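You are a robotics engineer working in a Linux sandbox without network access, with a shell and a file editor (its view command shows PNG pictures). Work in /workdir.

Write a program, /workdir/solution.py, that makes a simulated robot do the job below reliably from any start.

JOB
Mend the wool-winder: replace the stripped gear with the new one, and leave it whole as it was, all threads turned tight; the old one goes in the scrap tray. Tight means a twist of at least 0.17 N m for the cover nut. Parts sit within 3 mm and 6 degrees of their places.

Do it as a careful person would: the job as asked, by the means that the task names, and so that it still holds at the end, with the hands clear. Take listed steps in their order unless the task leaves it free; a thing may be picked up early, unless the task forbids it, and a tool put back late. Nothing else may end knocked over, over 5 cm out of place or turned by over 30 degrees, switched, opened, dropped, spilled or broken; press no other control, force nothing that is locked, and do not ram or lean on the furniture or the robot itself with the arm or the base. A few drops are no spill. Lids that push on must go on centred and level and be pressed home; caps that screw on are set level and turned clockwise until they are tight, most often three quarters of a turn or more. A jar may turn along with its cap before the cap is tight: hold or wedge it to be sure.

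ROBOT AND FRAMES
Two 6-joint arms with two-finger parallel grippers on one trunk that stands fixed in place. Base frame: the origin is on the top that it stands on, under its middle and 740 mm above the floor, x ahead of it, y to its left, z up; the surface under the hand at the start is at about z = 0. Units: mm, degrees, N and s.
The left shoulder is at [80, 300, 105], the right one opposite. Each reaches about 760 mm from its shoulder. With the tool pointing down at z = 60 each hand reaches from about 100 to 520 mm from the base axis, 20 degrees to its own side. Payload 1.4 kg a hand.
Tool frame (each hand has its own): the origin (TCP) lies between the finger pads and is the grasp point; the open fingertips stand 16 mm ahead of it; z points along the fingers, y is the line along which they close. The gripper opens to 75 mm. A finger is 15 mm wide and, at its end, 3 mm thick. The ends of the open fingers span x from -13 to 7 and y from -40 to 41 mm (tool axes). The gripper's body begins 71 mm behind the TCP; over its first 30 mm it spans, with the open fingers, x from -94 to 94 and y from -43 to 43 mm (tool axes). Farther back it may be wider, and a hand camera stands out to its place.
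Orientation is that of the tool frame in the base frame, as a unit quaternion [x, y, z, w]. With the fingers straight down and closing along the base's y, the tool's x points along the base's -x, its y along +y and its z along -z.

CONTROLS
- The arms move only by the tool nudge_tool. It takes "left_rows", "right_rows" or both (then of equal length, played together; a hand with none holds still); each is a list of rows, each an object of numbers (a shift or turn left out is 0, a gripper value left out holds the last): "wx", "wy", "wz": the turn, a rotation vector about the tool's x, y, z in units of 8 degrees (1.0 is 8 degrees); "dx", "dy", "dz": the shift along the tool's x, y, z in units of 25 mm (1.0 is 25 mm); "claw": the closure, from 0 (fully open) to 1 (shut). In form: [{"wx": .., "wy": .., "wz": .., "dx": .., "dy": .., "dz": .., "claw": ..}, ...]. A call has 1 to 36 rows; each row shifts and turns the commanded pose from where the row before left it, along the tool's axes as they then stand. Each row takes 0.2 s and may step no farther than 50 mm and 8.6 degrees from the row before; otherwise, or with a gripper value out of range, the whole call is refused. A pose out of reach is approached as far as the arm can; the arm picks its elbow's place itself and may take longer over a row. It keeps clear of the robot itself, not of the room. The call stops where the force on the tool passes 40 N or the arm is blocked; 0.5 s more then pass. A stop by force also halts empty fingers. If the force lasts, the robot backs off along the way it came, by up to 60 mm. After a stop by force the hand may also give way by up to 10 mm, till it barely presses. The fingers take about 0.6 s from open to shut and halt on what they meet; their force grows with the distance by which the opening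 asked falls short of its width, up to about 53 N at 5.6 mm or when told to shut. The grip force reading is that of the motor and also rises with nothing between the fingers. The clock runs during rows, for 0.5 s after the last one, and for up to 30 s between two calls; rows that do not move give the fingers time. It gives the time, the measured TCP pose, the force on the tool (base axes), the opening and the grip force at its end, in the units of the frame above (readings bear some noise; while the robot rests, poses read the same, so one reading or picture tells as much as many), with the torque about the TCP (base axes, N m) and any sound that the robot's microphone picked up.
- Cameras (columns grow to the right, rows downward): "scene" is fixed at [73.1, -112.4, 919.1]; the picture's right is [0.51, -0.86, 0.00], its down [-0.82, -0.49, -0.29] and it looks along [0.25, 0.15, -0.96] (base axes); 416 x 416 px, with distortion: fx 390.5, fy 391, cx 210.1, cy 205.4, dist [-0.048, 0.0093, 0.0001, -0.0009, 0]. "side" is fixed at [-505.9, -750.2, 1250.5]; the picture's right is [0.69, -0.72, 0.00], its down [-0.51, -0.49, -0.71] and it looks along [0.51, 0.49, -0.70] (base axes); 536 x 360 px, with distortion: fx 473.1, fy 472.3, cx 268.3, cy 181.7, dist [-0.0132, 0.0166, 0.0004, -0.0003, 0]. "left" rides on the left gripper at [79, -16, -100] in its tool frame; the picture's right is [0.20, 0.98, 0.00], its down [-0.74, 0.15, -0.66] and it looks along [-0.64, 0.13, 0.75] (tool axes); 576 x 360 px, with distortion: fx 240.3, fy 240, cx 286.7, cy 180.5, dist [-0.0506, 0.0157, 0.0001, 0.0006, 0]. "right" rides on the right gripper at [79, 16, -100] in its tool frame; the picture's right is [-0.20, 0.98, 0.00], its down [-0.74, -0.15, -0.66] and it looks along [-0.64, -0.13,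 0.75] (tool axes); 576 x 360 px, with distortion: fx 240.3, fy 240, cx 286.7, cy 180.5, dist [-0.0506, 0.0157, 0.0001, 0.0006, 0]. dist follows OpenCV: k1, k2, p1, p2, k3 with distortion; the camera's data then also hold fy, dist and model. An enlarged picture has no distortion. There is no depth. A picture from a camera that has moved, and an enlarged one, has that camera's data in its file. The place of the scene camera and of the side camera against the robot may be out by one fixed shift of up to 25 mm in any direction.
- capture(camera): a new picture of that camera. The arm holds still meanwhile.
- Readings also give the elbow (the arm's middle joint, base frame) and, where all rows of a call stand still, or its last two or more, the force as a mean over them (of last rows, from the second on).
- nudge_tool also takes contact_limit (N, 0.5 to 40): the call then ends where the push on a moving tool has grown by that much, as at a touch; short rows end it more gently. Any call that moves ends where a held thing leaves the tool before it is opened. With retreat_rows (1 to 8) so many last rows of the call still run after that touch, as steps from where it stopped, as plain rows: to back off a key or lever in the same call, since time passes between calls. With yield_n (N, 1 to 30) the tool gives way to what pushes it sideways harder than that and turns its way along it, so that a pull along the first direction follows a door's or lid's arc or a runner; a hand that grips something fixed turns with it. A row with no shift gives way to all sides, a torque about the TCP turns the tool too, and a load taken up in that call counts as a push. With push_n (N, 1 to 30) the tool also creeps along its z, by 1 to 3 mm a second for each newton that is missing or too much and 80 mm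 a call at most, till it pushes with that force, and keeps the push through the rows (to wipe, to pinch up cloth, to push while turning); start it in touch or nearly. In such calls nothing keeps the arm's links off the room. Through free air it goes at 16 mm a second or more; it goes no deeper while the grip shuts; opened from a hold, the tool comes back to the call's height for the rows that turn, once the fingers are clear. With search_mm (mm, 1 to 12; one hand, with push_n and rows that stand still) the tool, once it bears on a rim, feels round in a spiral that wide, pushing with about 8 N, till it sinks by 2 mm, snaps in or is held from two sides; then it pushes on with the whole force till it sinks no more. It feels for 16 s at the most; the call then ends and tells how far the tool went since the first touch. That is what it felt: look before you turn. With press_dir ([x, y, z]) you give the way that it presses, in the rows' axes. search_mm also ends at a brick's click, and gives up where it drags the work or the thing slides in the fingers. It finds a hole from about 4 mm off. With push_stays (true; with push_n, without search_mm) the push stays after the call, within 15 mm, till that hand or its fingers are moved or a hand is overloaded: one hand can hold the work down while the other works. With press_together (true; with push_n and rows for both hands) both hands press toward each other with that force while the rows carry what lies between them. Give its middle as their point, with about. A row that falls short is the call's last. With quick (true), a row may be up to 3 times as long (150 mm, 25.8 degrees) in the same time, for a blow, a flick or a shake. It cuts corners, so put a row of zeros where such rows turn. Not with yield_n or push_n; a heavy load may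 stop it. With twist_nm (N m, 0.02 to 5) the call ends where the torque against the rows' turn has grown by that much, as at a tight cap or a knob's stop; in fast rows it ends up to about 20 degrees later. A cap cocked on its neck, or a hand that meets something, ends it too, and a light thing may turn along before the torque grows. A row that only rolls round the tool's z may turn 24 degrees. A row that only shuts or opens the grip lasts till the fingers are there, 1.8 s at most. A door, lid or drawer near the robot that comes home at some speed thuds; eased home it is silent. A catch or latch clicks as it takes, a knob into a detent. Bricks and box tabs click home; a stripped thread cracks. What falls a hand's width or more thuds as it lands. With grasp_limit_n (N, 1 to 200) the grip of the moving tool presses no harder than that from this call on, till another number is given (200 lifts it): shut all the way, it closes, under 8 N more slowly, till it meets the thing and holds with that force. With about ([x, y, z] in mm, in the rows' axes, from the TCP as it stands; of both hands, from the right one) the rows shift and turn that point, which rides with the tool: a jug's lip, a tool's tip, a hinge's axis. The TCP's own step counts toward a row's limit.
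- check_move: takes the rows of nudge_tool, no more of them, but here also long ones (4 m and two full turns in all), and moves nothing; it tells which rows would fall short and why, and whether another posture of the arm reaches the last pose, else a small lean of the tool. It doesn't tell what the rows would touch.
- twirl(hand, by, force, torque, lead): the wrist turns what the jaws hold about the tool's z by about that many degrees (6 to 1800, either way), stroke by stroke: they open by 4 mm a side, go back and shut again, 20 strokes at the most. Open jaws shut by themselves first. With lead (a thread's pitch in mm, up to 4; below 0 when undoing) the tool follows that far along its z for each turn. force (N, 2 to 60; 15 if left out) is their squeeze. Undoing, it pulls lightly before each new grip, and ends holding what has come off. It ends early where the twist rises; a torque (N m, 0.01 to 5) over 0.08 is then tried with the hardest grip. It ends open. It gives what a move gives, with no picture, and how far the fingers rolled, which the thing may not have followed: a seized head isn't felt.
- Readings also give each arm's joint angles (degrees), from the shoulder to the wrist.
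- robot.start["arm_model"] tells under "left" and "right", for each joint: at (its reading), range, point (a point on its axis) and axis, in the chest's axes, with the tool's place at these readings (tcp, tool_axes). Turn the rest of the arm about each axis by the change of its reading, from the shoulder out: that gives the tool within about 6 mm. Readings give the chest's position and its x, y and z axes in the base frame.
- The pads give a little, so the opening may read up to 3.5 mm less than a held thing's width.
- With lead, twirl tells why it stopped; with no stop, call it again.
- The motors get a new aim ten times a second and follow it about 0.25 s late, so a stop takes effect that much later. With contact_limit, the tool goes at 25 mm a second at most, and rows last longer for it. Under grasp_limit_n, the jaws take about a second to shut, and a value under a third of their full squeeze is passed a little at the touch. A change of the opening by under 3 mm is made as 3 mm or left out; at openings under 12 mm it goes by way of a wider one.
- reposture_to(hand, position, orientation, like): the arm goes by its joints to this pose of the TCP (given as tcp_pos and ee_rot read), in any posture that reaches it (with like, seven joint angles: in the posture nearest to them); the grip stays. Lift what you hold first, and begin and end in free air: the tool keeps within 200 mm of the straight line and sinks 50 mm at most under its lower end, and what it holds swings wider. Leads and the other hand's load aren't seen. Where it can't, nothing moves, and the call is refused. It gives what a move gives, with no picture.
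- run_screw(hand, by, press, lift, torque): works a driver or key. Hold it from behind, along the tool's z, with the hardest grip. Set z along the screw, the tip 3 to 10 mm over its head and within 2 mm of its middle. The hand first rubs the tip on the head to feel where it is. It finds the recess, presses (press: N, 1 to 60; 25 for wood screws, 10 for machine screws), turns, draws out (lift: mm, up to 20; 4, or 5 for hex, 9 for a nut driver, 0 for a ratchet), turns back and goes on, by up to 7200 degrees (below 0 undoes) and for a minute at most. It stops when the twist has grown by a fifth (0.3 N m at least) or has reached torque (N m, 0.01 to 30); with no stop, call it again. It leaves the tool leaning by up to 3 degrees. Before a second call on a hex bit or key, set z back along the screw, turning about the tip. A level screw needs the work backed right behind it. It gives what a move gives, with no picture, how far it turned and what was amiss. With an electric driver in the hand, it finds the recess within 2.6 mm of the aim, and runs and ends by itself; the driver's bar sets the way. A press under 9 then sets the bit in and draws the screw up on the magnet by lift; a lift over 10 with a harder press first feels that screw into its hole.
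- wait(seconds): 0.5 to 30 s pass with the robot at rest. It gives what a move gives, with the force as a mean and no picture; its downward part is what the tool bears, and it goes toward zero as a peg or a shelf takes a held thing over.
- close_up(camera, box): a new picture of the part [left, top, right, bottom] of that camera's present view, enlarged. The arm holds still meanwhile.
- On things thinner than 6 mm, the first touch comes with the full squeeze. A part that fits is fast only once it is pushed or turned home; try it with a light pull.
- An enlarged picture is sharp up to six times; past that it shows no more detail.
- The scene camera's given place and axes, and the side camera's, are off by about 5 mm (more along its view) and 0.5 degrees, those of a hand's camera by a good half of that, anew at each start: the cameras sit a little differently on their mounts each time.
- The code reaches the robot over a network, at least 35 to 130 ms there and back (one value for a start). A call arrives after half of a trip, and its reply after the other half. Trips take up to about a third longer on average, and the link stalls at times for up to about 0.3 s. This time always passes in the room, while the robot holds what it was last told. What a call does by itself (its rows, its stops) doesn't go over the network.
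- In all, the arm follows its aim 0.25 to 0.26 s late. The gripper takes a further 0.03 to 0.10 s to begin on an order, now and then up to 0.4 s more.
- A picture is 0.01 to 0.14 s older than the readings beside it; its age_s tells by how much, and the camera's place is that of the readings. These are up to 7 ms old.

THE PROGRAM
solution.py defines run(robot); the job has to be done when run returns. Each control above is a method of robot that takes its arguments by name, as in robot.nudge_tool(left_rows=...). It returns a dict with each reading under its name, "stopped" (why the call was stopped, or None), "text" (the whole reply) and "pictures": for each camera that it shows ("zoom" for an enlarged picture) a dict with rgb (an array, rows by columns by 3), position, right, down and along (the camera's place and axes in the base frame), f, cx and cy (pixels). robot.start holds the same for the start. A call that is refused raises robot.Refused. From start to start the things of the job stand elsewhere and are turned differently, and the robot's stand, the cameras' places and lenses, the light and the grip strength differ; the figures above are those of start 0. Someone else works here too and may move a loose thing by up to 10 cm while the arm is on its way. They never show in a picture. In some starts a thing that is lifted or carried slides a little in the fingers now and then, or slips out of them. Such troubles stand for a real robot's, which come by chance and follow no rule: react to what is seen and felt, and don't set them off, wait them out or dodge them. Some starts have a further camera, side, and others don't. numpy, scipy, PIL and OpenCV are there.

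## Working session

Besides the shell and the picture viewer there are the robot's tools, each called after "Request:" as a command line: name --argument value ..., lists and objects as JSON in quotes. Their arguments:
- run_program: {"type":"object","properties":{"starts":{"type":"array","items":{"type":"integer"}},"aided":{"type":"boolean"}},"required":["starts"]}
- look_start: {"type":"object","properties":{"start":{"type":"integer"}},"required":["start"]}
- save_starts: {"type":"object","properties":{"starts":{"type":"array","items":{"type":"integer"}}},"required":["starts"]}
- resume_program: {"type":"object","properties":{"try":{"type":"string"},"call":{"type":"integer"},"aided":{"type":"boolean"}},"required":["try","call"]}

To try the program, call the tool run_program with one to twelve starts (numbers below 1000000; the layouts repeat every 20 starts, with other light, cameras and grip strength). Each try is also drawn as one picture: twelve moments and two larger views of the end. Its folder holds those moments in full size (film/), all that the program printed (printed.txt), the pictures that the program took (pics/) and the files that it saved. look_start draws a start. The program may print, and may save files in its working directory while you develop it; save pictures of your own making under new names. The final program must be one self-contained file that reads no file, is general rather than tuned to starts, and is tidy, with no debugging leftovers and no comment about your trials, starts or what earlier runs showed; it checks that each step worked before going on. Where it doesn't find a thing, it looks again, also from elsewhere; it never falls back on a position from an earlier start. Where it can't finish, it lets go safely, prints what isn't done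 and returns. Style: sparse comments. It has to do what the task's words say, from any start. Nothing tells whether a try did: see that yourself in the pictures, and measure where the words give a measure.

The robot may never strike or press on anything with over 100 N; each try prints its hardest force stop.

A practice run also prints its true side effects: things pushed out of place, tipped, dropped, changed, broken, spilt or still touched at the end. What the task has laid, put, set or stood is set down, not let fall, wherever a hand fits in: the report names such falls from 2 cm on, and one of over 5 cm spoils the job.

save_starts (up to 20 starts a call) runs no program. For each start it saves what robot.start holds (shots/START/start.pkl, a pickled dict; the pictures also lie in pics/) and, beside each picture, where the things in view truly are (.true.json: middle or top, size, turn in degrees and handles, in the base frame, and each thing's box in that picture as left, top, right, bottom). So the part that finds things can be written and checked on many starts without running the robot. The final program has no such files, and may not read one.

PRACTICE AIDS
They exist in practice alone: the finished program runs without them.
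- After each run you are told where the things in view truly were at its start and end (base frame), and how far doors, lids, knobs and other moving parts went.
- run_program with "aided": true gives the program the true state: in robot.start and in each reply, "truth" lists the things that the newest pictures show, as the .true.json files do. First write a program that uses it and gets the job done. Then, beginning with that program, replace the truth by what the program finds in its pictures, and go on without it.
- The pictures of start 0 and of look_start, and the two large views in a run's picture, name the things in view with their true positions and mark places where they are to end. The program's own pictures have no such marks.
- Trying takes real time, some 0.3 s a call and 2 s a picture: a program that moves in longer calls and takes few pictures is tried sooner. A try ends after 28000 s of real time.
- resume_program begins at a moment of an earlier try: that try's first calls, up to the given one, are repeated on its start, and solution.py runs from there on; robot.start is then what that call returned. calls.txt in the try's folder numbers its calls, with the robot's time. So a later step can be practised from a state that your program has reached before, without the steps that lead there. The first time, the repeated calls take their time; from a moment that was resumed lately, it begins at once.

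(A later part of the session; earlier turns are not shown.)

```bash
cd /workdir && ls -la . src exp runs && wc -l src/* exp/*
```

```text
.:
total 48
drwxr-xr-x  8 agent agent 4096 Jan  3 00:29 .
drwxr-xr-x 22 root  root  4096 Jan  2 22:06 ..
drwxr-xr-x  2 agent agent 4096 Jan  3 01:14 exp
-rw-r--r--  1 agent agent  573 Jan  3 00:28 mont.py
drwxr-xr-x  2 agent agent 4096 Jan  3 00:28 pics
drwxr-xr-x 10 agent agent 4096 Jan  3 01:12 runs
drwxr-xr-x 22 agent agent 4096 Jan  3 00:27 shots
-rw-r--r--  1 agent agent 5008 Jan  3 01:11 solution.py
drwxr-xr-x  2 agent agent 4096 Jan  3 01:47 src
drwxr-xr-x  3 agent agent 4096 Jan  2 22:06 start0

exp:
total 44
drwxr-xr-x 2 agent agent 4096 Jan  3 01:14 .
drwxr-xr-x 8 agent agent 4096 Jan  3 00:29 ..
-rw-r--r-- 1 agent agent 3481 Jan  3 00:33 base.py
-rw-r--r-- 1 agent agent 2948 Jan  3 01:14 bundle.py
-rw-r--r-- 1 agent agent 2029 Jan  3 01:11 dbg.py
-rw-r--r-- 1 agent agent 1479 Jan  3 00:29 e1.py
-rw-r--r-- 1 agent agent 1747 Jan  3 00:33 e2.py
-rw-r--r-- 1 agent agent 1440 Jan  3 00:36 e3.py
-rw-r--r-- 1 agent agent  600 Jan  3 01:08 e4.py
-rw-r--r-- 1 agent agent 1527 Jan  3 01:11 e5.py
-rw-r--r-- 1 agent agent 2071 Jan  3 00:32 vis0.py

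runs:
total 40
drwxr-xr-x 10 agent agent 4096 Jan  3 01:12 .
drwxr-xr-x  8 agent agent 4096 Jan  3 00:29 ..
drwxr-xr-x  4 agent agent 4096 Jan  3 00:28 002_start0
drwxr-xr-x  4 agent agent 4096 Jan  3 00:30 003_start0
drwxr-xr-x  4 agent agent 4096 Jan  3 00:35 004_start0
drwxr-xr-x  4 agent agent 4096 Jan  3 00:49 005_start0
drwxr-xr-x  4 agent agent 4096 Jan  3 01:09 006_start0
drwxr-xr-x  4 agent agent 4096 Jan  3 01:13 007_start0
drwxr-xr-x  4 agent agent 4096 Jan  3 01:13 007_start11
drwxr-xr-x  4 agent agent 4096 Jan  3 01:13 007_start5

src:
total 44
drwxr-xr-x 2 agent agent 4096 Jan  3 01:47 .
drwxr-xr-x 8 agent agent 4096 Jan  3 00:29 ..
-rw-r--r-- 1 agent agent 1254 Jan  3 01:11 a_head.py
-rw-r--r-- 1 agent agent 6361 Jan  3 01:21 b_shapes.py
-rw-r--r-- 1 agent agent 1594 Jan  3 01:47 c_model.py
-rw-r--r-- 1 agent agent 8487 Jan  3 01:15 d_fit.py
-rw-r--r-- 1 agent agent 4877 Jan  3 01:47 e_arm.py
   63 src/a_head.py
  121 src/b_shapes.py
   32 src/c_model.py
  166 src/d_fit.py
  116 src/e_arm.py
   67 exp/base.py
   42 exp/bundle.py
   37 exp/dbg.py
   26 exp/e1.py
   48 exp/e2.py
   38 exp/e3.py
   16 exp/e4.py
   32 exp/e5.py
   45 exp/vis0.py
  849 total
```

```bash
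cd /workdir && cat src/a_head.py src/b_shapes.py src/c_model.py
```

```text
import cv2
import numpy as np
from scipy.spatial import ConvexHull
from scipy.spatial.transform import Rotation

inv = np.linalg.inv
norm = np.linalg.norm


# ---------------------------------------------------------------- frames

def frame(p=(0, 0, 0), R=None):
    T = np.eye(4)
    T[:3, 3] = p
    if R is not None:
        T[:3, :3] = R
    return T


def turn(degrees):
    return Rotation.from_rotvec(np.array(degrees, float), degrees=True).as_matrix()


def turn_of(R):
    return Rotation.from_matrix(R[:3, :3]).as_rotvec(degrees=True)


def flat(x, y, z=0.0, yaw=0.0):
    return frame((x, y, z), turn((0, 0, yaw)))


def yaw_of(T):
    return float(np.degrees(np.arctan2(T[1, 0] - T[0, 1], T[0, 0] + T[1, 1])))


def tilt_of(T):
    return float(np.degrees(np.arccos(np.clip(T[2, 2], -1, 1))))


def twist(v):
    return frame(v[:3], turn(v[3:]))


def untwist(T):
    return np.r_[T[:3, 3], turn_of(T)]


def put(T, points):
    return np.asarray(points, float) @ T[:3, :3].T + T[:3, 3]


def wrap(angle, period=360.0):
    return (angle + period / 2) % period - period / 2


def unit(v):
    return v / np.maximum(norm(v, axis=-1, keepdims=True), 1e-9)


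def ramp(value, low, high):
    return np.clip((value - low) / (high - low), 0, 1)


# ---------------------------------------------------------------- solids
# edges() gives rows of: point, tangent, outward normal, 1 on the outline (0.5 if vague), edge number.

def planes_of(points):
    return np.unique(np.round(ConvexHull(points).equations, 4), axis=0)


def edge_rows(P, tangent, out, outline, number):
    n = len(P)
    return np.c_[P, np.broadcast_to(tangent, (n, 3)), np.broadcast_to(out, (n, 3)),
                 np.broadcast_to(outline, n), np.full(n, number)]


class Hull:
    """A convex solid. Its outline counts, save along its lowest face, where it is cut from a larger one."""

    def __init__(self, points, look=None):
        self.points, self.look = np.array(points, float), look
        self.pieces = [planes_of(self.points)]

    def edges(self, eye, step):
        hull, rows = ConvexHull(self.points), [np.zeros((0, 11))]
        facing = hull.equations[:, :3] @ eye + hull.equations[:, 3] > 0
        for face in np.flatnonzero(facing) if self.look else ():
            for k, other in enumerate(hull.neighbors[face]):
                i, j = np.sort(np.delete(hull.simplices[face], k))
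                a, b = self.points[i], self.points[j]
                cut = max(a[2], b[2]) == self.points[:, 2].min()
                count = 0 if facing[other] or cut else int(np.ceil(norm(b - a) / step))
                share = (np.arange(count)[:, None] + 0.5) / max(count, 1)
                rows.append(edge_rows(a + share * (b - a), unit(b - a),
                                      unit(hull.equations[face, :3] + hull.equations[other, :3]), 1, 20 * i + j))
        return np.vstack(rows)


class Block(Hull):
    """A box. The sides of a shiny one mirror what is near, so only the edges of its top count."""

    def __init__(self, low, high, look, rounding=0.0, shiny=False):
        self.low, self.high = np.array(low, float), np.array(high, float)
        self.rounding, self.shiny = rounding, shiny
        super().__init__([(x, y, z) for x in (low[0], high[0]) for y in (low[1], high[1])
                          for z in (low[2], high[2])], look)

    def edges(self, eye, step):
        middle, half = (self.low + self.high) / 2, (self.high - self.low) / 2 - self.rounding
        axes, rows = np.eye(3), [np.zeros((0, 11))]
        for number, (a, i, j) in enumerate((a, i, j) for a in range(3) for i in (-1, 1) for j in (-1, 1)):
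            n1, n2 = i * axes[(a + 1) % 3], j * axes[(a + 2) % 3]
            start = middle + (n1 + n2) * half
            facing = int(n1 @ (eye - start) > self.rounding) + int(n2 @ (eye - start) > self.rounding)
            count = int(2 * (half[a] - 0.5) / step)
            if facing and count and (not self.shiny or (n1 + n2)[2] > 0):
                out = unit(n1 + n2)
                if facing == 1:
                    across = unit(np.cross(axes[a], eye - start))
                    out = across * np.sign(across @ out)
                along = ((np.arange(count) + 0.5) * 2 / count - 1) * (half[a] - 0.5)
                P = start + self.rounding * out + along[:, None] * axes[a]
                rows.append(edge_rows(P, axes[a], (n1 + n2) * (1, 1, 0) if self.shiny and facing == 2 else out,
                                      1 if facing == 1 else 0.5 * self.shiny, number))
        return np.vstack(rows)


class Lathe:
    """A turned solid; its profile of (radius, height) runs from the foot up."""

    def __init__(self, profile, look, at=(0, 0), creases=True):
        self.look, self.at, self.creases = look, np.array([at[0], at[1], 0.0]), creases
        self.profile = np.array([(0, profile[0][1])] + list(profile) + [(0, profile[-1][1])], float)
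        a = np.arange(20) * np.pi / 10
        rings = [np.c_[r * np.cos(a), r * np.sin(a), np.full(20, z)] + self.at for r, z in profile]
        self.points = np.vstack(rings)
        self.pieces = [planes_of(np.vstack(pair)) for pair in zip(rings, rings[1:])
                       if pair[1][0, 2] > pair[0][0, 2]]

    def edges(self, eye, step):
        eye = eye - self.at
        run = unit(np.diff(self.profile, axis=0))
        normals = np.c_[run[:, 1], -run[:, 0]]
        rows, up = [np.zeros((0, 11))], np.array([0, 0, 1.0])
        for i in range(1, len(self.profile) - 1):
            r, z = self.profile[i]
            a = np.linspace(0, 2 * np.pi, max(12, int(2 * np.pi * r / step)), endpoint=False)
            radial = np.c_[np.cos(a), np.sin(a), 0 * a]
            P = r * radial + z * up
            n1, n2 = (n[0] * radial + n[1] * up for n in normals[i - 1:i + 1])
            sight = unit(eye - P)
            f1, f2 = (n1 * sight).sum(1), (n2 * sight).sum(1)
            convex = run[i - 1, 0] * run[i, 1] - run[i - 1, 1] * run[i, 0] > 0
            outline = ((f1 > 0) != (f2 > 0)) & convex
            keep = outline | ((np.minimum(f1, f2) > 0.15) & (run[i - 1] @ run[i] < 0.85) & self.creases)
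            rows.append(edge_rows(P[keep] + self.at, np.cross(up, radial[keep]), unit(n1 + n2)[keep],
                                  outline[keep], i))
            (r2, z2), (nr, nz) = self.profile[i + 1], normals[i]
            count = int((z2 - z) / step)
            cosine = (r - nz * (eye[2] - z) / nr) / max(norm(eye[:2]), 1e-6) if count > 0 else 2
            if abs(cosine) < 1:
                share = (np.arange(count)[:, None] + 0.5) / count
                for side in (-1, 1):
                    a = np.arctan2(eye[1], eye[0]) + side * np.arccos(cosine)
                    radial = np.array([np.cos(a), np.sin(a), 0])
                    low, high = r * radial + z * up, r2 * radial + z2 * up
                    rows.append(edge_rows(low + share * (high - low) + self.at, unit(high - low),
                                          nr * radial + nz * up, 1, 100 + i))
        return np.vstack(rows)


def hidden(solid, eye, points, margin):
    """Which points lie behind the solid, grown by the margin, as seen from the eye."""
    result = np.zeros(len(points), bool)
    for planes in solid.pieces:
        at_eye = planes[:, :3] @ eye + planes[:, 3] - margin
        slope = (points - eye) @ planes[:, :3].T
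        t = -at_eye / np.where(np.abs(slope) < 1e-9, 1e-9, slope)
        enter = np.where(slope < -1e-9, t, 0).max(1)
        leave = np.where(slope >= -1e-9, t, 1).min(1)
        result |= np.maximum(enter, 0) < np.minimum(leave, 1)
    return result


# ---------------------------------------------------------------- the winder
# Its frame: x along the base toward the yarn guide, z up from the table. A part's own frame
# has its origin under its axis, at its foot.

BOARD_TOP = 6.0
STUD_X, DRIVE_X, IDLER_X, SPINDLE_X = (-106.0, 76.0), -52.0, -7.0, 23.0

BASE = [Block((-129.8, -42.35, 6), (129.8, 42.35, 19.65), 'blue', shiny=True)]
COVER = [Block((-106.95, -19.9, 0), (106.95, 19.9, 5), 'metal', shiny=True),
         Block((-3.7, -15.8, 5), (5.7, 15.8, 19), 'black', 1.0)]
NUT = [Lathe([(10.1, 0), (12.15, 2.6), (12.15, 15), (10.3, 18)], 'black', creases=False)]
WHEEL = [Lathe([(26, 0), (27, 1), (27, 12), (25, 14)], 'red')]
CONE = [Lathe([(25, 0), (25, 4.2), (17.1, 4.2), (13.75, 71.5), (11, 76)], 'cream')]
HUB = [Lathe([(6.5, 44), (6.5, 55), (5.5, 56)], 'black', creases=False)]


def finger_solids(width):
    cuts = [(16, -9, 6, 3), (-25, -32, 9, 12), (-55, -60, 11, 28), (-75, -90, 12, 28)]
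    solids = [Hull([(x, y, z) for x in (-90, 14) for y in (-70, 70) for z in (-70, -80)])]
    for side in (-1, 1):
        for pair in zip(cuts, cuts[1:]):
            solids.append(Hull([(x, side * (width / 2 + y), z) for z, x0, x1, thick in pair
                                for x in (x0, x1) for y in (0, thick)]))
    return solids


def fingertips(width):
    cuts = [(16, -3.9, 5.9, 0.2, 2.25), (14.5, -4.5, 6.5, -0.3, 2.75), (0, -18.7, 6.5, 0, 5.3)]
    return [(Hull([(x, side * (width / 2 + y), z) for z, x0, x1, y0, y1 in cuts for x in (x0, x1) for y in (y0, y1)],
                  'black'), np.eye(4)) for side in (-1, 1)]
```

```bash
cd /workdir && cat src/d_fit.py src/e_arm.py
```

```text
# ---------------------------------------------------------------- pictures

class View:
    def __init__(self, picture):
        self.rgb = np.asarray(picture['rgb'])
        self.f, self.cx, self.cy = picture['f'], picture['cx'], picture['cy']
        self.fy = picture.get('fy', self.f)
        self.dist = np.array(picture.get('dist', np.zeros(5)), float)
        axes = np.c_[picture['right'], picture['down'], picture['along']]
        self.T = frame(picture['position'], Rotation.from_matrix(axes).as_matrix())
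        self.size = np.array(self.rgb.shape[1::-1])
        self.smooth = cv2.GaussianBlur(self.rgb.astype(np.float32), (0, 0), 0.7)

    def project(self, P):
        z = np.maximum(P[..., 2], 1.0)
        x, y = P[..., 0] / z, P[..., 1] / z
        k1, k2, p1, p2, k3 = self.dist
        r = np.minimum(x * x + y * y, 4.0)
        g = 1 + r * (k1 + r * (k2 + r * k3))
        return np.stack([self.cx + self.f * (x * g + 2 * p1 * x * y + p2 * (r + 2 * x * x)),
                         self.cy + self.fy * (y * g + p1 * (r + 2 * y * y) + 2 * p2 * x * y)], -1)

    def rays(self, uv):
        K = np.array([[self.f, 0, self.cx], [0, self.fy, self.cy], [0, 0, 1]])
        xy = cv2.undistortPoints(np.array(uv, float).reshape(-1, 1, 2), K, self.dist)[:, 0]
        return np.c_[xy, np.ones(len(xy))]

    def inside(self, uv, margin=0):
        return ((uv >= margin) & (uv <= self.size - 1 - margin)).all(-1)

    def sample(self, uv):
        uv = uv.astype(np.float32)
        return cv2.remap(self.smooth, uv[..., 0], uv[..., 1], cv2.INTER_LINEAR, borderMode=cv2.BORDER_REPLICATE)


def likeness(look, rgb):
    """How far a colour is that of a material, from 0 to 1."""
    r, g, b = (rgb[..., i] + 8.0 for i in range(3))
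    if look == 'blue':
        return ramp(b / g, 0.9, 1.1) * ramp(b / r, 1.15, 1.45)
    if look == 'green':
        return ramp(g / r, 1.05, 1.2) * ramp(g / b, 1.03, 1.15)
    if look == 'red':
        return ramp(r / g, 1.5, 2.2) * ramp(b / g, 0.55, 0.75)
    if look == 'orange':
        return ramp(r / g, 1.3, 1.55) * ramp(g / b, 1.15, 1.4) * ramp(r, 80, 120)
    if look == 'yellow':
        return ramp(g / b, 1.5, 2.0) * ramp(r / g, 1.0, 1.15) * ramp(r / g, 1.9, 1.6)
    if look == 'cream':
        return ramp(r / b, 1.03, 1.15) * ramp(r / g, 0.85, 0.97) * ramp(r / g, 1.4, 1.25) * ramp(g, 50, 90)
    if look == 'white':
        return ramp(r / g, 0.8, 0.93) * ramp(r / b, 1.6, 1.35) * ramp(r / b, 0.75, 0.9) * ramp(g, 70, 120)
    if look == 'black':
        return ramp(np.maximum(np.maximum(r, g), b), 120, 60)
    return ramp(np.maximum(np.maximum(r, g), b) / np.minimum(np.minimum(r, g), b), 1.6, 1.25)


def visible_edges(view, T, solids, screens, spacing=5.0):
    """Edge points that the view shows. solids: (solid, pose in the body); screens: (solid, pose in the camera)."""
    pixel = norm(put(T, np.mean([put(S, s.points).mean(0) for s, S in solids], 0))) / view.f
    everything = [(s, T @ S) for s, S in solids] + list(screens)
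    found = []
    for k, (solid, S) in enumerate(solids):
        rows = solid.edges(inv(T @ S)[:3, 3], spacing * pixel)
        P = put(T @ S, rows[:, :3])
        keep = view.inside(view.project(P), 4) & (P[:, 2] > 20)
        rows, P = rows[keep], P[keep]
        for j, (other, O) in enumerate(everything):
            back = inv(O)
            if j == k and len(solid.pieces) == 1:
                continue
            if j < len(solids):
                margin, near = (-0.15, 0.0) if j == k else (0.2 + pixel, 2.0 + 3 * pixel)
            else:
                margin, near = 1.0 + 2 * pixel, 0.0
            keep = ~hidden(other, back[:3, 3], put(back, P - near * unit(P)), margin)
            rows, P = rows[keep], P[keep]
        found.append(np.c_[put(S, rows[:, :3]), rows[:, 3:6] @ S[:3, :3].T, rows[:, 6:9] @ S[:3, :3].T,
                           rows[:, 9:], np.full(len(rows), k)])
    return np.vstack(found)


class Probe:
    """The edges that a picture shows near those of a model: up to three candidates for each model point."""

    def __init__(self, view, T, rows, looks, reach):
        self.view, self.rows = view, rows
        P = put(T, rows[:, :3])
        self.uv = view.project(P)
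        along = unit(view.project(P + 0.1 * rows[:, 3:6] @ T[:3, :3].T) - self.uv)
        self.normal = np.c_[along[:, 1], -along[:, 0]]
        outward = view.project(P + 0.1 * rows[:, 6:9] @ T[:3, :3].T) - self.uv
        self.normal *= np.where((self.normal * outward).sum(1) < 0, -1, 1)[:, None]
        self.pixel = P[:, 2] / view.f
        half = int(np.clip(reach / np.median(self.pixel), 3, 60)) + 3
        steps = np.arange(-2 * half, 2 * half + 1) / 2
        line = self.uv[:, None] + steps[:, None] * self.normal[:, None]
        colour = sum(view.sample(line + shift * along[:, None]) for shift in (-1.5, 0, 1.5)) / 3
        slope = norm(colour[:, 2:] - colour[:, :-2], axis=2)[:, 3:-3]
        inner, outer = colour[:, :-8], colour[:, 8:]
        contrast = slope / (0.25 * (inner + outer).mean(2) + 25)
        fitting = np.zeros_like(slope)
        for look in set(looks):
            mine = looks == look
            a, b = likeness(look, inner[mine]), likeness(look, outer[mine])
            fitting[mine] = np.where(rows[mine, 9:10] > 0, a * (1 - 0.8 * b), 0.3 * a * b)
        score = ramp(contrast, 0.03, 0.2) * (0.05 + fitting) * view.inside(line[:, 4:-4], 2)
        before, here, after = slope[:, :-2], slope[:, 1:-1], slope[:, 2:]
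        score = np.where((here > before) & (here >= after), score[:, 1:-1], 0)
        offset = steps[5:-5] + 0.25 * np.clip((before - after) / np.minimum(before - 2 * here + after, -1e-6), -1, 1)
        best = np.argsort(-score, axis=1)[:, :3]
        self.score, self.offset = np.take_along_axis(score, best, 1), np.take_along_axis(offset, best, 1)

    def shift(self, T):
        return ((self.view.project(put(T, self.rows[:, :3])) - self.uv) * self.normal).sum(1)

    def weigh(self, T, spread):
        """Each point's distance from its likeliest edges, the trust in them and its spread, all in pixels."""
        sigma = np.maximum(np.hypot(spread, 0.5 * (self.rows[:, 9] == 0.5)) / self.pixel, 0.6)
        gaps = self.offset - self.shift(T)[:, None]
        weights = self.score * np.exp(-0.5 * (gaps / sigma[:, None]) ** 2)
        total = weights.sum(1)
        return (weights * gaps).sum(1) / (total + 1e-9), total / (total + 0.1), sigma


class Fit:
    """The pose, in the camera's frame, at which a body's edges meet those in the views.

    The guess is trusted by sigma (mm, degrees), in the body's axes and about the given centre.
    """

    def __init__(self, views, solids, guess, sigma, screens=(), centre=(0, 0, 0), reaches=(8, 3, 1.2)):
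        looks = np.array([s.look for s, _ in solids])
        pivot, prior = frame(centre), np.diag(1 / np.array(sigma, float) ** 2)
        self.x, self.T, self.info, self.probes = np.zeros(6), guess, prior, []

        def pose(x):
            return guess @ pivot @ twist(x) @ inv(pivot)

        for reach in reaches:
            self.probes = []
            for view in views:
                rows = visible_edges(view, self.T, solids, screens)
                if len(rows) > 3:
                    self.probes.append(Probe(view, self.T, rows, looks[rows[:, 11].astype(int)], reach))
            for spread in reach * np.geomspace(0.6, 0.17, 7):
                self.info, pull = prior.copy(), -prior @ self.x
                nudged = [pose(self.x + 0.01 * e) for e in np.eye(6)]
                for probe in self.probes:
                    gap, trust, sigma_px = probe.weigh(self.T, spread)
                    J = (np.array([probe.shift(T) for T in nudged]).T - probe.shift(self.T)[:, None]) / 0.01
                    weighted = J.T * (0.3 * trust / sigma_px ** 2)
                    self.info += weighted @ J
                    pull += weighted @ gap
                self.x += np.linalg.solve(self.info, pull)
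                self.T = pose(self.x)
        self.trust = np.concatenate([[]] + [p.weigh(self.T, 0.3)[1] for p in self.probes])
        rows = np.vstack([np.zeros((0, 12))] + [p.rows for p in self.probes])
        self.outline, self.solid = rows[:, 9] > 0, rows[:, 11]
        self.count, self.match = int(self.outline.sum()), self.match_of(range(len(solids)))

    def match_of(self, solids):
        mine = self.outline & np.isin(self.solid, list(solids))
        return float(self.trust[mine].sum() / (mine.sum() + 3))


# ---------------------------------------------------------------- arms

JOINTS = [0, 1, 3, 4, 5, 6]


def spin(axis, point, degrees):
    R = cv2.Rodrigues(axis * np.radians(degrees))[0]
    return frame(point - R @ point, R)


def downward(p, yaw):
    """The tool pointing down; at yaw 0 it closes along y and its camera is toward -x."""
    return frame(p, turn((0, 0, yaw)) @ np.diag([-1.0, 1, -1]))


class Chain:
    def __init__(self, model, chest):
        self.axes = unit(np.array(model['axis'], float)[JOINTS])
        self.points = np.array(model['point'], float)[JOINTS] + chest
        self.home, self.limits = np.array(model['at'], float)[JOINTS], np.array(model['range'], float)[JOINTS]
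        self.tool = frame(np.array(model['tcp']) + chest, Rotation.from_matrix(np.array(model['tool_axes']).T).as_matrix())

    def forward(self, q):
        T, axes, points = np.eye(4), [], []
        for axis, point, angle in zip(self.axes, self.points, q - self.home):
            axes.append(T[:3, :3] @ axis)
            points.append(T[:3, :3] @ point + T[:3, 3])
            T = T @ spin(axis, point, angle)
        return T @ self.tool, np.array(axes), np.array(points)

    def solve(self, target, seed=None):
        """The joint angles for a pose, whatever their limits; None if it is out of reach."""
        if seed is None:
            reach = target[:2, 3] - self.points[0, :2]
            azimuth = np.degrees(np.arctan2(reach[1], reach[0]))
            roll = wrap(np.degrees(np.arctan2(-target[0, 1], target[1, 1])) - azimuth)
            seed = self.home + [azimuth * self.axes[0, 2], 0, 10, -10, 0, roll * np.sign(self.axes[5, 2])]
        q = np.array(seed, float)
        for _ in range(25):
            T, axes, points = self.forward(q)
            error = np.r_[target[:3, 3] - T[:3, 3], 150 * cv2.Rodrigues(target[:3, :3] @ T[:3, :3].T)[0][:, 0]]
            if norm(error) < 0.1:
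                return q
            J = np.c_[np.cross(axes, T[:3, 3] - points), 150 * axes].T
            step = np.degrees(np.linalg.solve(J.T @ J + 20 * np.eye(6), J.T @ error))
            q += step * min(1, 25 / np.abs(step).max())
        return None

    def slack(self, q):
        return -1.0 if q is None else float(np.minimum(q - self.limits[:, 0], self.limits[:, 1] - q).min())

    def bent(self, read, q, errors):
        """Where the tool is when it reads so. errors: 6 joint offsets, 3 sags, the tilt and height of the foot."""
        _, axes, points = self.forward(q)
        angles = errors[:6].copy()
        angles[1:4] += errors[6:9] * norm((points[5] - points[1:4])[:, :2], axis=1) / 300
        T = frame(points[0] + (0, 0, errors[11]), turn((errors[9], errors[10], 0))) @ frame(-points[0])
        for axis, point, angle in zip(axes, points, angles):
            T = T @ spin(axis, point, angle)
        return T @ read


class Belief:
    """A Kalman filter over both arms' errors, their cameras' seats and the winder's place on the board."""

    ARM = np.array([0.4, 0.6, 0.6, 1.8, 1.8, 1.8, 0.6, 0.6, 0.6, 0.3, 0.3, 2.0])
    SEAT = np.array([0.25, 0.2, 0.5, 0.3, 0.3, 0.3])
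    NOISE = np.array([0.4, 0.4, 0.25, 0.08, 0.08, 0.1])

    def __init__(self):
        self.x = np.zeros(39)
        self.P = np.diag(np.r_[self.ARM, self.SEAT, self.ARM, self.SEAT, 50, 50, 10] ** 2)

    def winder(self, x=None):
        x = self.x if x is None else x
        return flat(x[36], x[37], 0, x[38])

    def loosen(self, mm, degrees):
        self.P[36:, 36:] += np.diag([mm, mm, degrees]) ** 2

    def set_winder(self, T):
        self.x[36:] = T[0, 3], T[1, 3], yaw_of(T)
        self.loosen(30, 10)

    def tool(self, arm, read, q, x=None):
        x = self.x if x is None else x
        return arm.chain.bent(read, q, x[arm.slot:arm.slot + 12])

    def seat(self, arm, x=None):
        x = self.x if x is None else x
        return twist(x[arm.slot + 12:arm.slot + 18]) @ arm.camera_seat

    def update(self, arm, fit, centre):
        """Take in a sighting of the winder; gives how far it was from the expected one, in mm."""
        pivot = frame(centre)

        def miss(x):
            seen = self.tool(arm, arm.read, arm.q, x) @ self.seat(arm, x) @ fit.T
            return untwist(inv(self.winder(x) @ pivot) @ seen @ pivot)

        joints = np.arange(arm.slot, arm.slot + 6)
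        self.P[joints, joints] += 0.015 ** 2
        gap = miss(self.x)
        H = np.array([miss(self.x + 0.01 * e) - gap for e in np.eye(39)]).T / 0.01
        noise = 2 * inv(fit.info) + np.diag(self.NOISE ** 2)
        if gap @ np.linalg.solve(H @ self.P @ H.T + noise, gap) > 40:
            self.loosen(10, 5)
        S = H @ self.P @ H.T + noise
        if gap @ np.linalg.solve(S, gap) > 40:
            S += 10 * noise
        gain = self.P @ H.T @ inv(S)
        self.x -= gain @ gap
        self.P -= gain @ S @ gain.T
        return gap
```

```bash
cd /workdir && cat exp/base.py exp/dbg.py exp/bundle.py; cat exp/e5.py
```

```text
import pickle, time
import numpy as np
from PIL import Image
from scipy.spatial.transform import Rotation as Rot

LOG = []
def down(yaw, tilt=0.0):
    return Rot.from_euler('z', yaw, degrees=True).as_matrix() @ Rot.from_euler('y', -tilt, degrees=True).as_matrix() @ np.diag([-1., 1, -1])

class Bot:
    def __init__(s, robot):
        s.r = robot; s.last = dict(robot.start); s.truth = {}
        s.note('start', {}, robot.start, 0)
    def note(s, name, kw, rep, dt):
        for t in rep.get('truth', []) or []:
            s.truth[t['name']] = t
        LOG.append(dict(name=name, kw=kw, rep=dict(rep), dt=dt))
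        if 'left_tcp_pos' in rep: s.last = dict(rep)
    def call(s, name, **kw):
        t = time.time()
        rep = getattr(s.r, name)(**kw)
        s.note(name, kw, rep, time.time() - t)
        return rep
    def pose(s, h):
        return np.array(s.last[h + '_tcp_pos']), Rot.from_quat(s.last[h + '_ee_rot']).as_matrix()
    def rows(s, R0, dp, R1, step=25., turn=6., claw=None):
        rv = Rot.from_matrix(R0.T @ R1).as_rotvec(degrees=True)
        n = int(max(1, np.ceil(np.linalg.norm(dp) / step), np.ceil(np.linalg.norm(rv) / turn)))
        out = []; R = R0
        for i in range(n):
            d = R.T @ dp / n / 25; w = rv / n / 8
            row = dict(dx=d[0], dy=d[1], dz=d[2], wx=w[0], wy=w[1], wz=w[2])
            row = {k: float(v) for k, v in row.items()}
            if claw is not None: row['claw'] = claw
            out.append(row); R = R @ Rot.from_rotvec(rv / n, degrees=True).as_matrix()
        return out
    def go(s, h, p, R=None, step=25., claw=None, **kw):
        p0, R0 = s.pose(h)
        if R is None: R = R0
        rows = s.rows(R0, np.array(p, float) - p0, R, step, claw=claw)
        for i in range(0, len(rows), 36):
            rep = s.call('nudge_tool', **{h + '_rows': rows[i:i + 36]}, **kw)
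        p1, R1 = s.pose(h)
        print('go', h, np.round(p, 1), 'err', np.round(p1 - p, 1), np.round(Rot.from_matrix(R1 @ R.T).as_rotvec(degrees=True), 2), 'F', rep[h + '_force'], rep['stopped'], 'dt %.1f' % LOG[-1]['dt'])
        return rep
    def save(s):
        def clean(x):
            if isinstance(x, dict): return {k: clean(v) for k, v in x.items()}
            return x
        pickle.dump([clean(l) for l in LOG], open('log.pkl', 'wb'))
    def zoom(s, cam, P, size):
        pic = s.r.start['pictures'][cam] if cam in ('scene', 'side') and cam in s.r.start['pictures'] else None
        if pic is None:
            pic = s.call('capture', camera=cam)['pictures'][cam]
        d = np.array(P, float) - pic['position']; z = d @ pic['along']
        u = pic['cx'] + pic['f'] * (d @ pic['right']) / z; v = pic['cy'] + pic['f'] * (d @ pic['down']) / z
        H, W = pic['rgb'].shape[:2]; w = size * pic['f'] / z / 2; hh = w * H / W
        u = np.clip(u, w, W - w); v = np.clip(v, hh, H - hh)
        return s.call('close_up', camera=cam, box=[int(u - w), int(v - hh), int(u + w), int(v + hh)])
    def grip(s, h, width, **kw):
        r = s.call('nudge_tool', **{h + '_rows': [dict(claw=float(1 - width / 75))]}, **kw)
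        print('grip', width, '->', r[h + '_grip_width'], r[h + '_grasp_force'], r[h + '_force'], r[h + '_tcp_pos'], r['stopped'])
        return r
    def tell(s, *names):
        r = s.call('capture', camera='scene')
        for t in r['truth']:
            if any(n in t['name'] for n in names): print('   truth', t['name'], t.get('centre'), t['yaw'], t.get('tilt'), t.get('foot_top_z'))
import pickle, glob, sys, time
from PIL import Image
for f in sorted(glob.glob('/workdir/src/[a-z]_*.py')): exec(compile(open(f).read(), f, 'exec'))
np.set_printoptions(precision=2, suppress=True, linewidth=170)
def show(fit, k=0, scale=2.0, crop=True):
    p = fit.probes[k]; v = p.view
    im = cv2.resize(v.rgb, None, fx=scale, fy=scale, interpolation=cv2.INTER_CUBIC)
    uv = (v.project(put(fit.T, p.rows[:, :3])) + .5) * scale - .5
    t = p.weigh(fit.T, 0.3)[1]
    for q, w in zip(uv, t):
        cv2.circle(im, tuple(np.int32(q * 16)), 16, (255, 255, 0) if w > .5 else (255, 0, 255), -1, cv2.LINE_AA, 4)
    if crop:
        lo = np.maximum(uv.min(0) - 25, 0).astype(int); hi = (uv.max(0) + 25).astype(int)
        im = im[lo[1]:hi[1], lo[0]:hi[0]]
    return im
def wire(im, v, T, solid, scale, col=(0, 255, 255)):
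    uv = (v.project(put(T, solid.points)) + .5) * scale - .5
    cv2.polylines(im, [cv2.convexHull(np.int32(uv * 16))], True, col, 1, cv2.LINE_AA, 4)
def sheet(ims, out='/workdir/pics/m.png', width=1900):
    x = y = h = 0; pos = []
    for im in ims:
        if x + im.shape[1] > width and x: x = 0; y += h; h = 0
        pos.append((x, y)); x += im.shape[1] + 2; h = max(h, im.shape[0] + 2)
    W = Image.new('RGB', (max(p[0] + im.shape[1] for p, im in zip(pos, ims)), y + h))
    for p, im in zip(pos, ims): W.paste(Image.fromarray(np.ascontiguousarray(im)), p)
    W.save(out)
def shots(run, h='left'):
    """groups of pictures at one hand pose: (index, reading, [views], truth)"""
    L = pickle.load(open(f'/workdir/runs/{run}/log.pkl', 'rb')); out = []; last = None; fresh = True
    for i, l in enumerate(L):
        r = l['rep']
        if h + '_tcp_pos' in r: last = r; fresh = True
        if l['kw'].get('camera') == h:
            if fresh: out.append((i, last, [], r.get('truth'))); fresh = False
            out[-1][2].append(View(list(r['pictures'].values())[0]))
    return out
def tool_of(r, h='left'): return frame(r[h + '_tcp_pos'], Rotation.from_quat(r[h + '_ee_rot']).as_matrix())
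from scipy.spatial import cKDTree
def bundle(data, build, par, sd, rounds=3, fixed_pose=False):
    """data: list of dict(views,T,screens,key). build(par,key)-> solids. refines par (dict) in place"""
    names = [n for n in par if sd.get(n, sd['*']) > 0]; p0 = dict(par)
    for it in range(rounds):
        H = np.diag([1 / sd.get(n, sd['*']) ** 2 for n in names]); g = -H @ np.array([par[n] - p0[n] for n in names]); ms = []
        for d in data:
            sol = build(par, d['key'])
            f = Fit(d['views'], sol, d['T'], d.get('sigma', [3, 3, 3, 3, 3, 3]), d['screens'], d.get('centre', (0, 0, 30)), (2.5, 1.2) if it < rounds - 1 else (1.2, 0.8))
            d['T'] = f.T; d['fit'] = f; ms.append(f.match)
            pert = [build({**par, n: par[n] + 0.05}, d['key']) for n in names]
            Js, rs, ws = [], [], []
            for p in f.probes:
                gap, trust, sg = p.weigh(f.T, 0.5 if it < rounds - 1 else 0.25)
                J = np.zeros((len(gap), 6 + len(names)))
                for a, e in enumerate(np.eye(6)): J[:, a] = (p.shift(f.T @ twist(0.01 * e)) - p.shift(f.T)) / 0.01
                def dense(s, S):
                    r = s.edges(inv(f.T @ S)[:3, 3], 0.25); return put(S, r[:, :3]), r[:, 10], r[:, 3:6] @ S[:3, :3].T
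                def near(s, S, m):
                    Q, ids, tan = dense(s, S); P = p.rows[m, :3]
                    if not len(Q): return P
                    j = cKDTree(np.c_[Q, ids * 50]).query(np.c_[P, p.rows[m, 10] * 50])[1]
                    D = Q[j] - P; D -= (D * tan[j]).sum(1)[:, None] * tan[j]
                    D[norm(D, axis=1) > 0.3] = 0
                    return P + D
                for k, (s, S) in enumerate(sol):
                    m = p.rows[:, 11] == k
                    if not m.any(): continue
                    u0 = None
                    for a, ps in enumerate(pert):
                        s2, S2 = ps[k]
                        if np.allclose(S, S2) and np.allclose(s.points, s2.points) and getattr(s, 'rounding', 0) == getattr(s2, 'rounding', 0): continue
                        if u0 is None: u0 = p.view.project(put(f.T, near(s, S, m)))
                        J[m, 6 + a] = ((p.view.project(put(f.T, near(s2, S2, m))) - u0) * p.normal[m]).sum(1) / 0.05
                Js.append(J); rs.append(gap); ws.append(0.3 * trust / sg ** 2)
            J = np.vstack(Js); r = np.concatenate(rs); w = np.concatenate(ws)
            A = (J.T * w) @ J; bb = (J.T * w) @ r; A[:6, :6] += np.diag(1 / np.array(d.get('sigma', [3] * 6)) ** 2.)
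            K = A[6:, :6] @ inv(A[:6, :6]); H += A[6:, 6:] - K @ A[:6, 6:]; g += bb[6:] - K @ bb[:6]
        step = np.linalg.solve(H, g) * (1.3 if it < rounds - 1 else 1)
        for n, s in zip(names, step): par[n] += s
        print('match %.3f' % np.mean(ms), 'step %.2f' % np.abs(step).max())
    print(' '.join('%s=%.2f(%.2f)' % (n, par[n], s) for n, s in zip(names, np.sqrt(np.diag(inv(H))))))
def run(robot):
    b = Bot(robot); h = 'left'
    t = b.truth['winder base']; c = np.array(t['centre']); a = np.radians(t['yaw']); y0 = t['yaw'] + 90
    W = lambda x, y, z: np.array([c[0] + np.cos(a) * x - np.sin(a) * y, c[1] + np.sin(a) * x + np.cos(a) * y, z])
    def look(x, y, z, yaw, zooms=True):
        b.go(h, W(x, y, z), down(y0 + yaw))
        pic = b.call('capture', camera=h)['pictures'][h]
        if zooms:
            for X in (-90, -15, 70):
                d = W(X, 0, 45) - pic['position']; zz = d @ pic['along']
                u = pic['cx'] + pic['f'] * (d @ pic['right']) / zz; v = pic['cy'] + pic['f'] * (d @ pic['down']) / zz
                u = np.clip(u, 96, 480); v = np.clip(v, 60, 300)
                b.call('close_up', camera=h, box=[int(u - 96), int(v - 60), int(u + 96), int(v + 60)])
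    b.go(h, [340, 290, 165], down(0))
    for yaw in (0, -40, -90, -110, -40, 0, 40):
        look(-40, 0, 160, yaw)
    look(-106, 0, 160, 0, False)
    for yaw in (0, -45, -90, -45, 0, 45):
        look(-106, 0, 105, yaw)
    look(-106, 0, 160, 0, False)
    look(0, -60, 160, 0)
    look(70, -30, 150, 0)
    look(70, -30, 150, -60)
    look(0, -100, 150, 0, False)
    look(0, -100, 60, 0)
    look(-70, -100, 60, 0)
    look(-70, -80, 100, 0)
    for d in (2, 2, 2, -2, -2, -2):
        b.call('nudge_tool', left_rows=[dict(dx=d / 25)]); b.call('capture', camera=h)
    for d in (2, 2, 2, -2, -2, -2):
        b.call('nudge_tool', left_rows=[dict(dy=d / 25)]); b.call('capture', camera=h)
    b.save()
```

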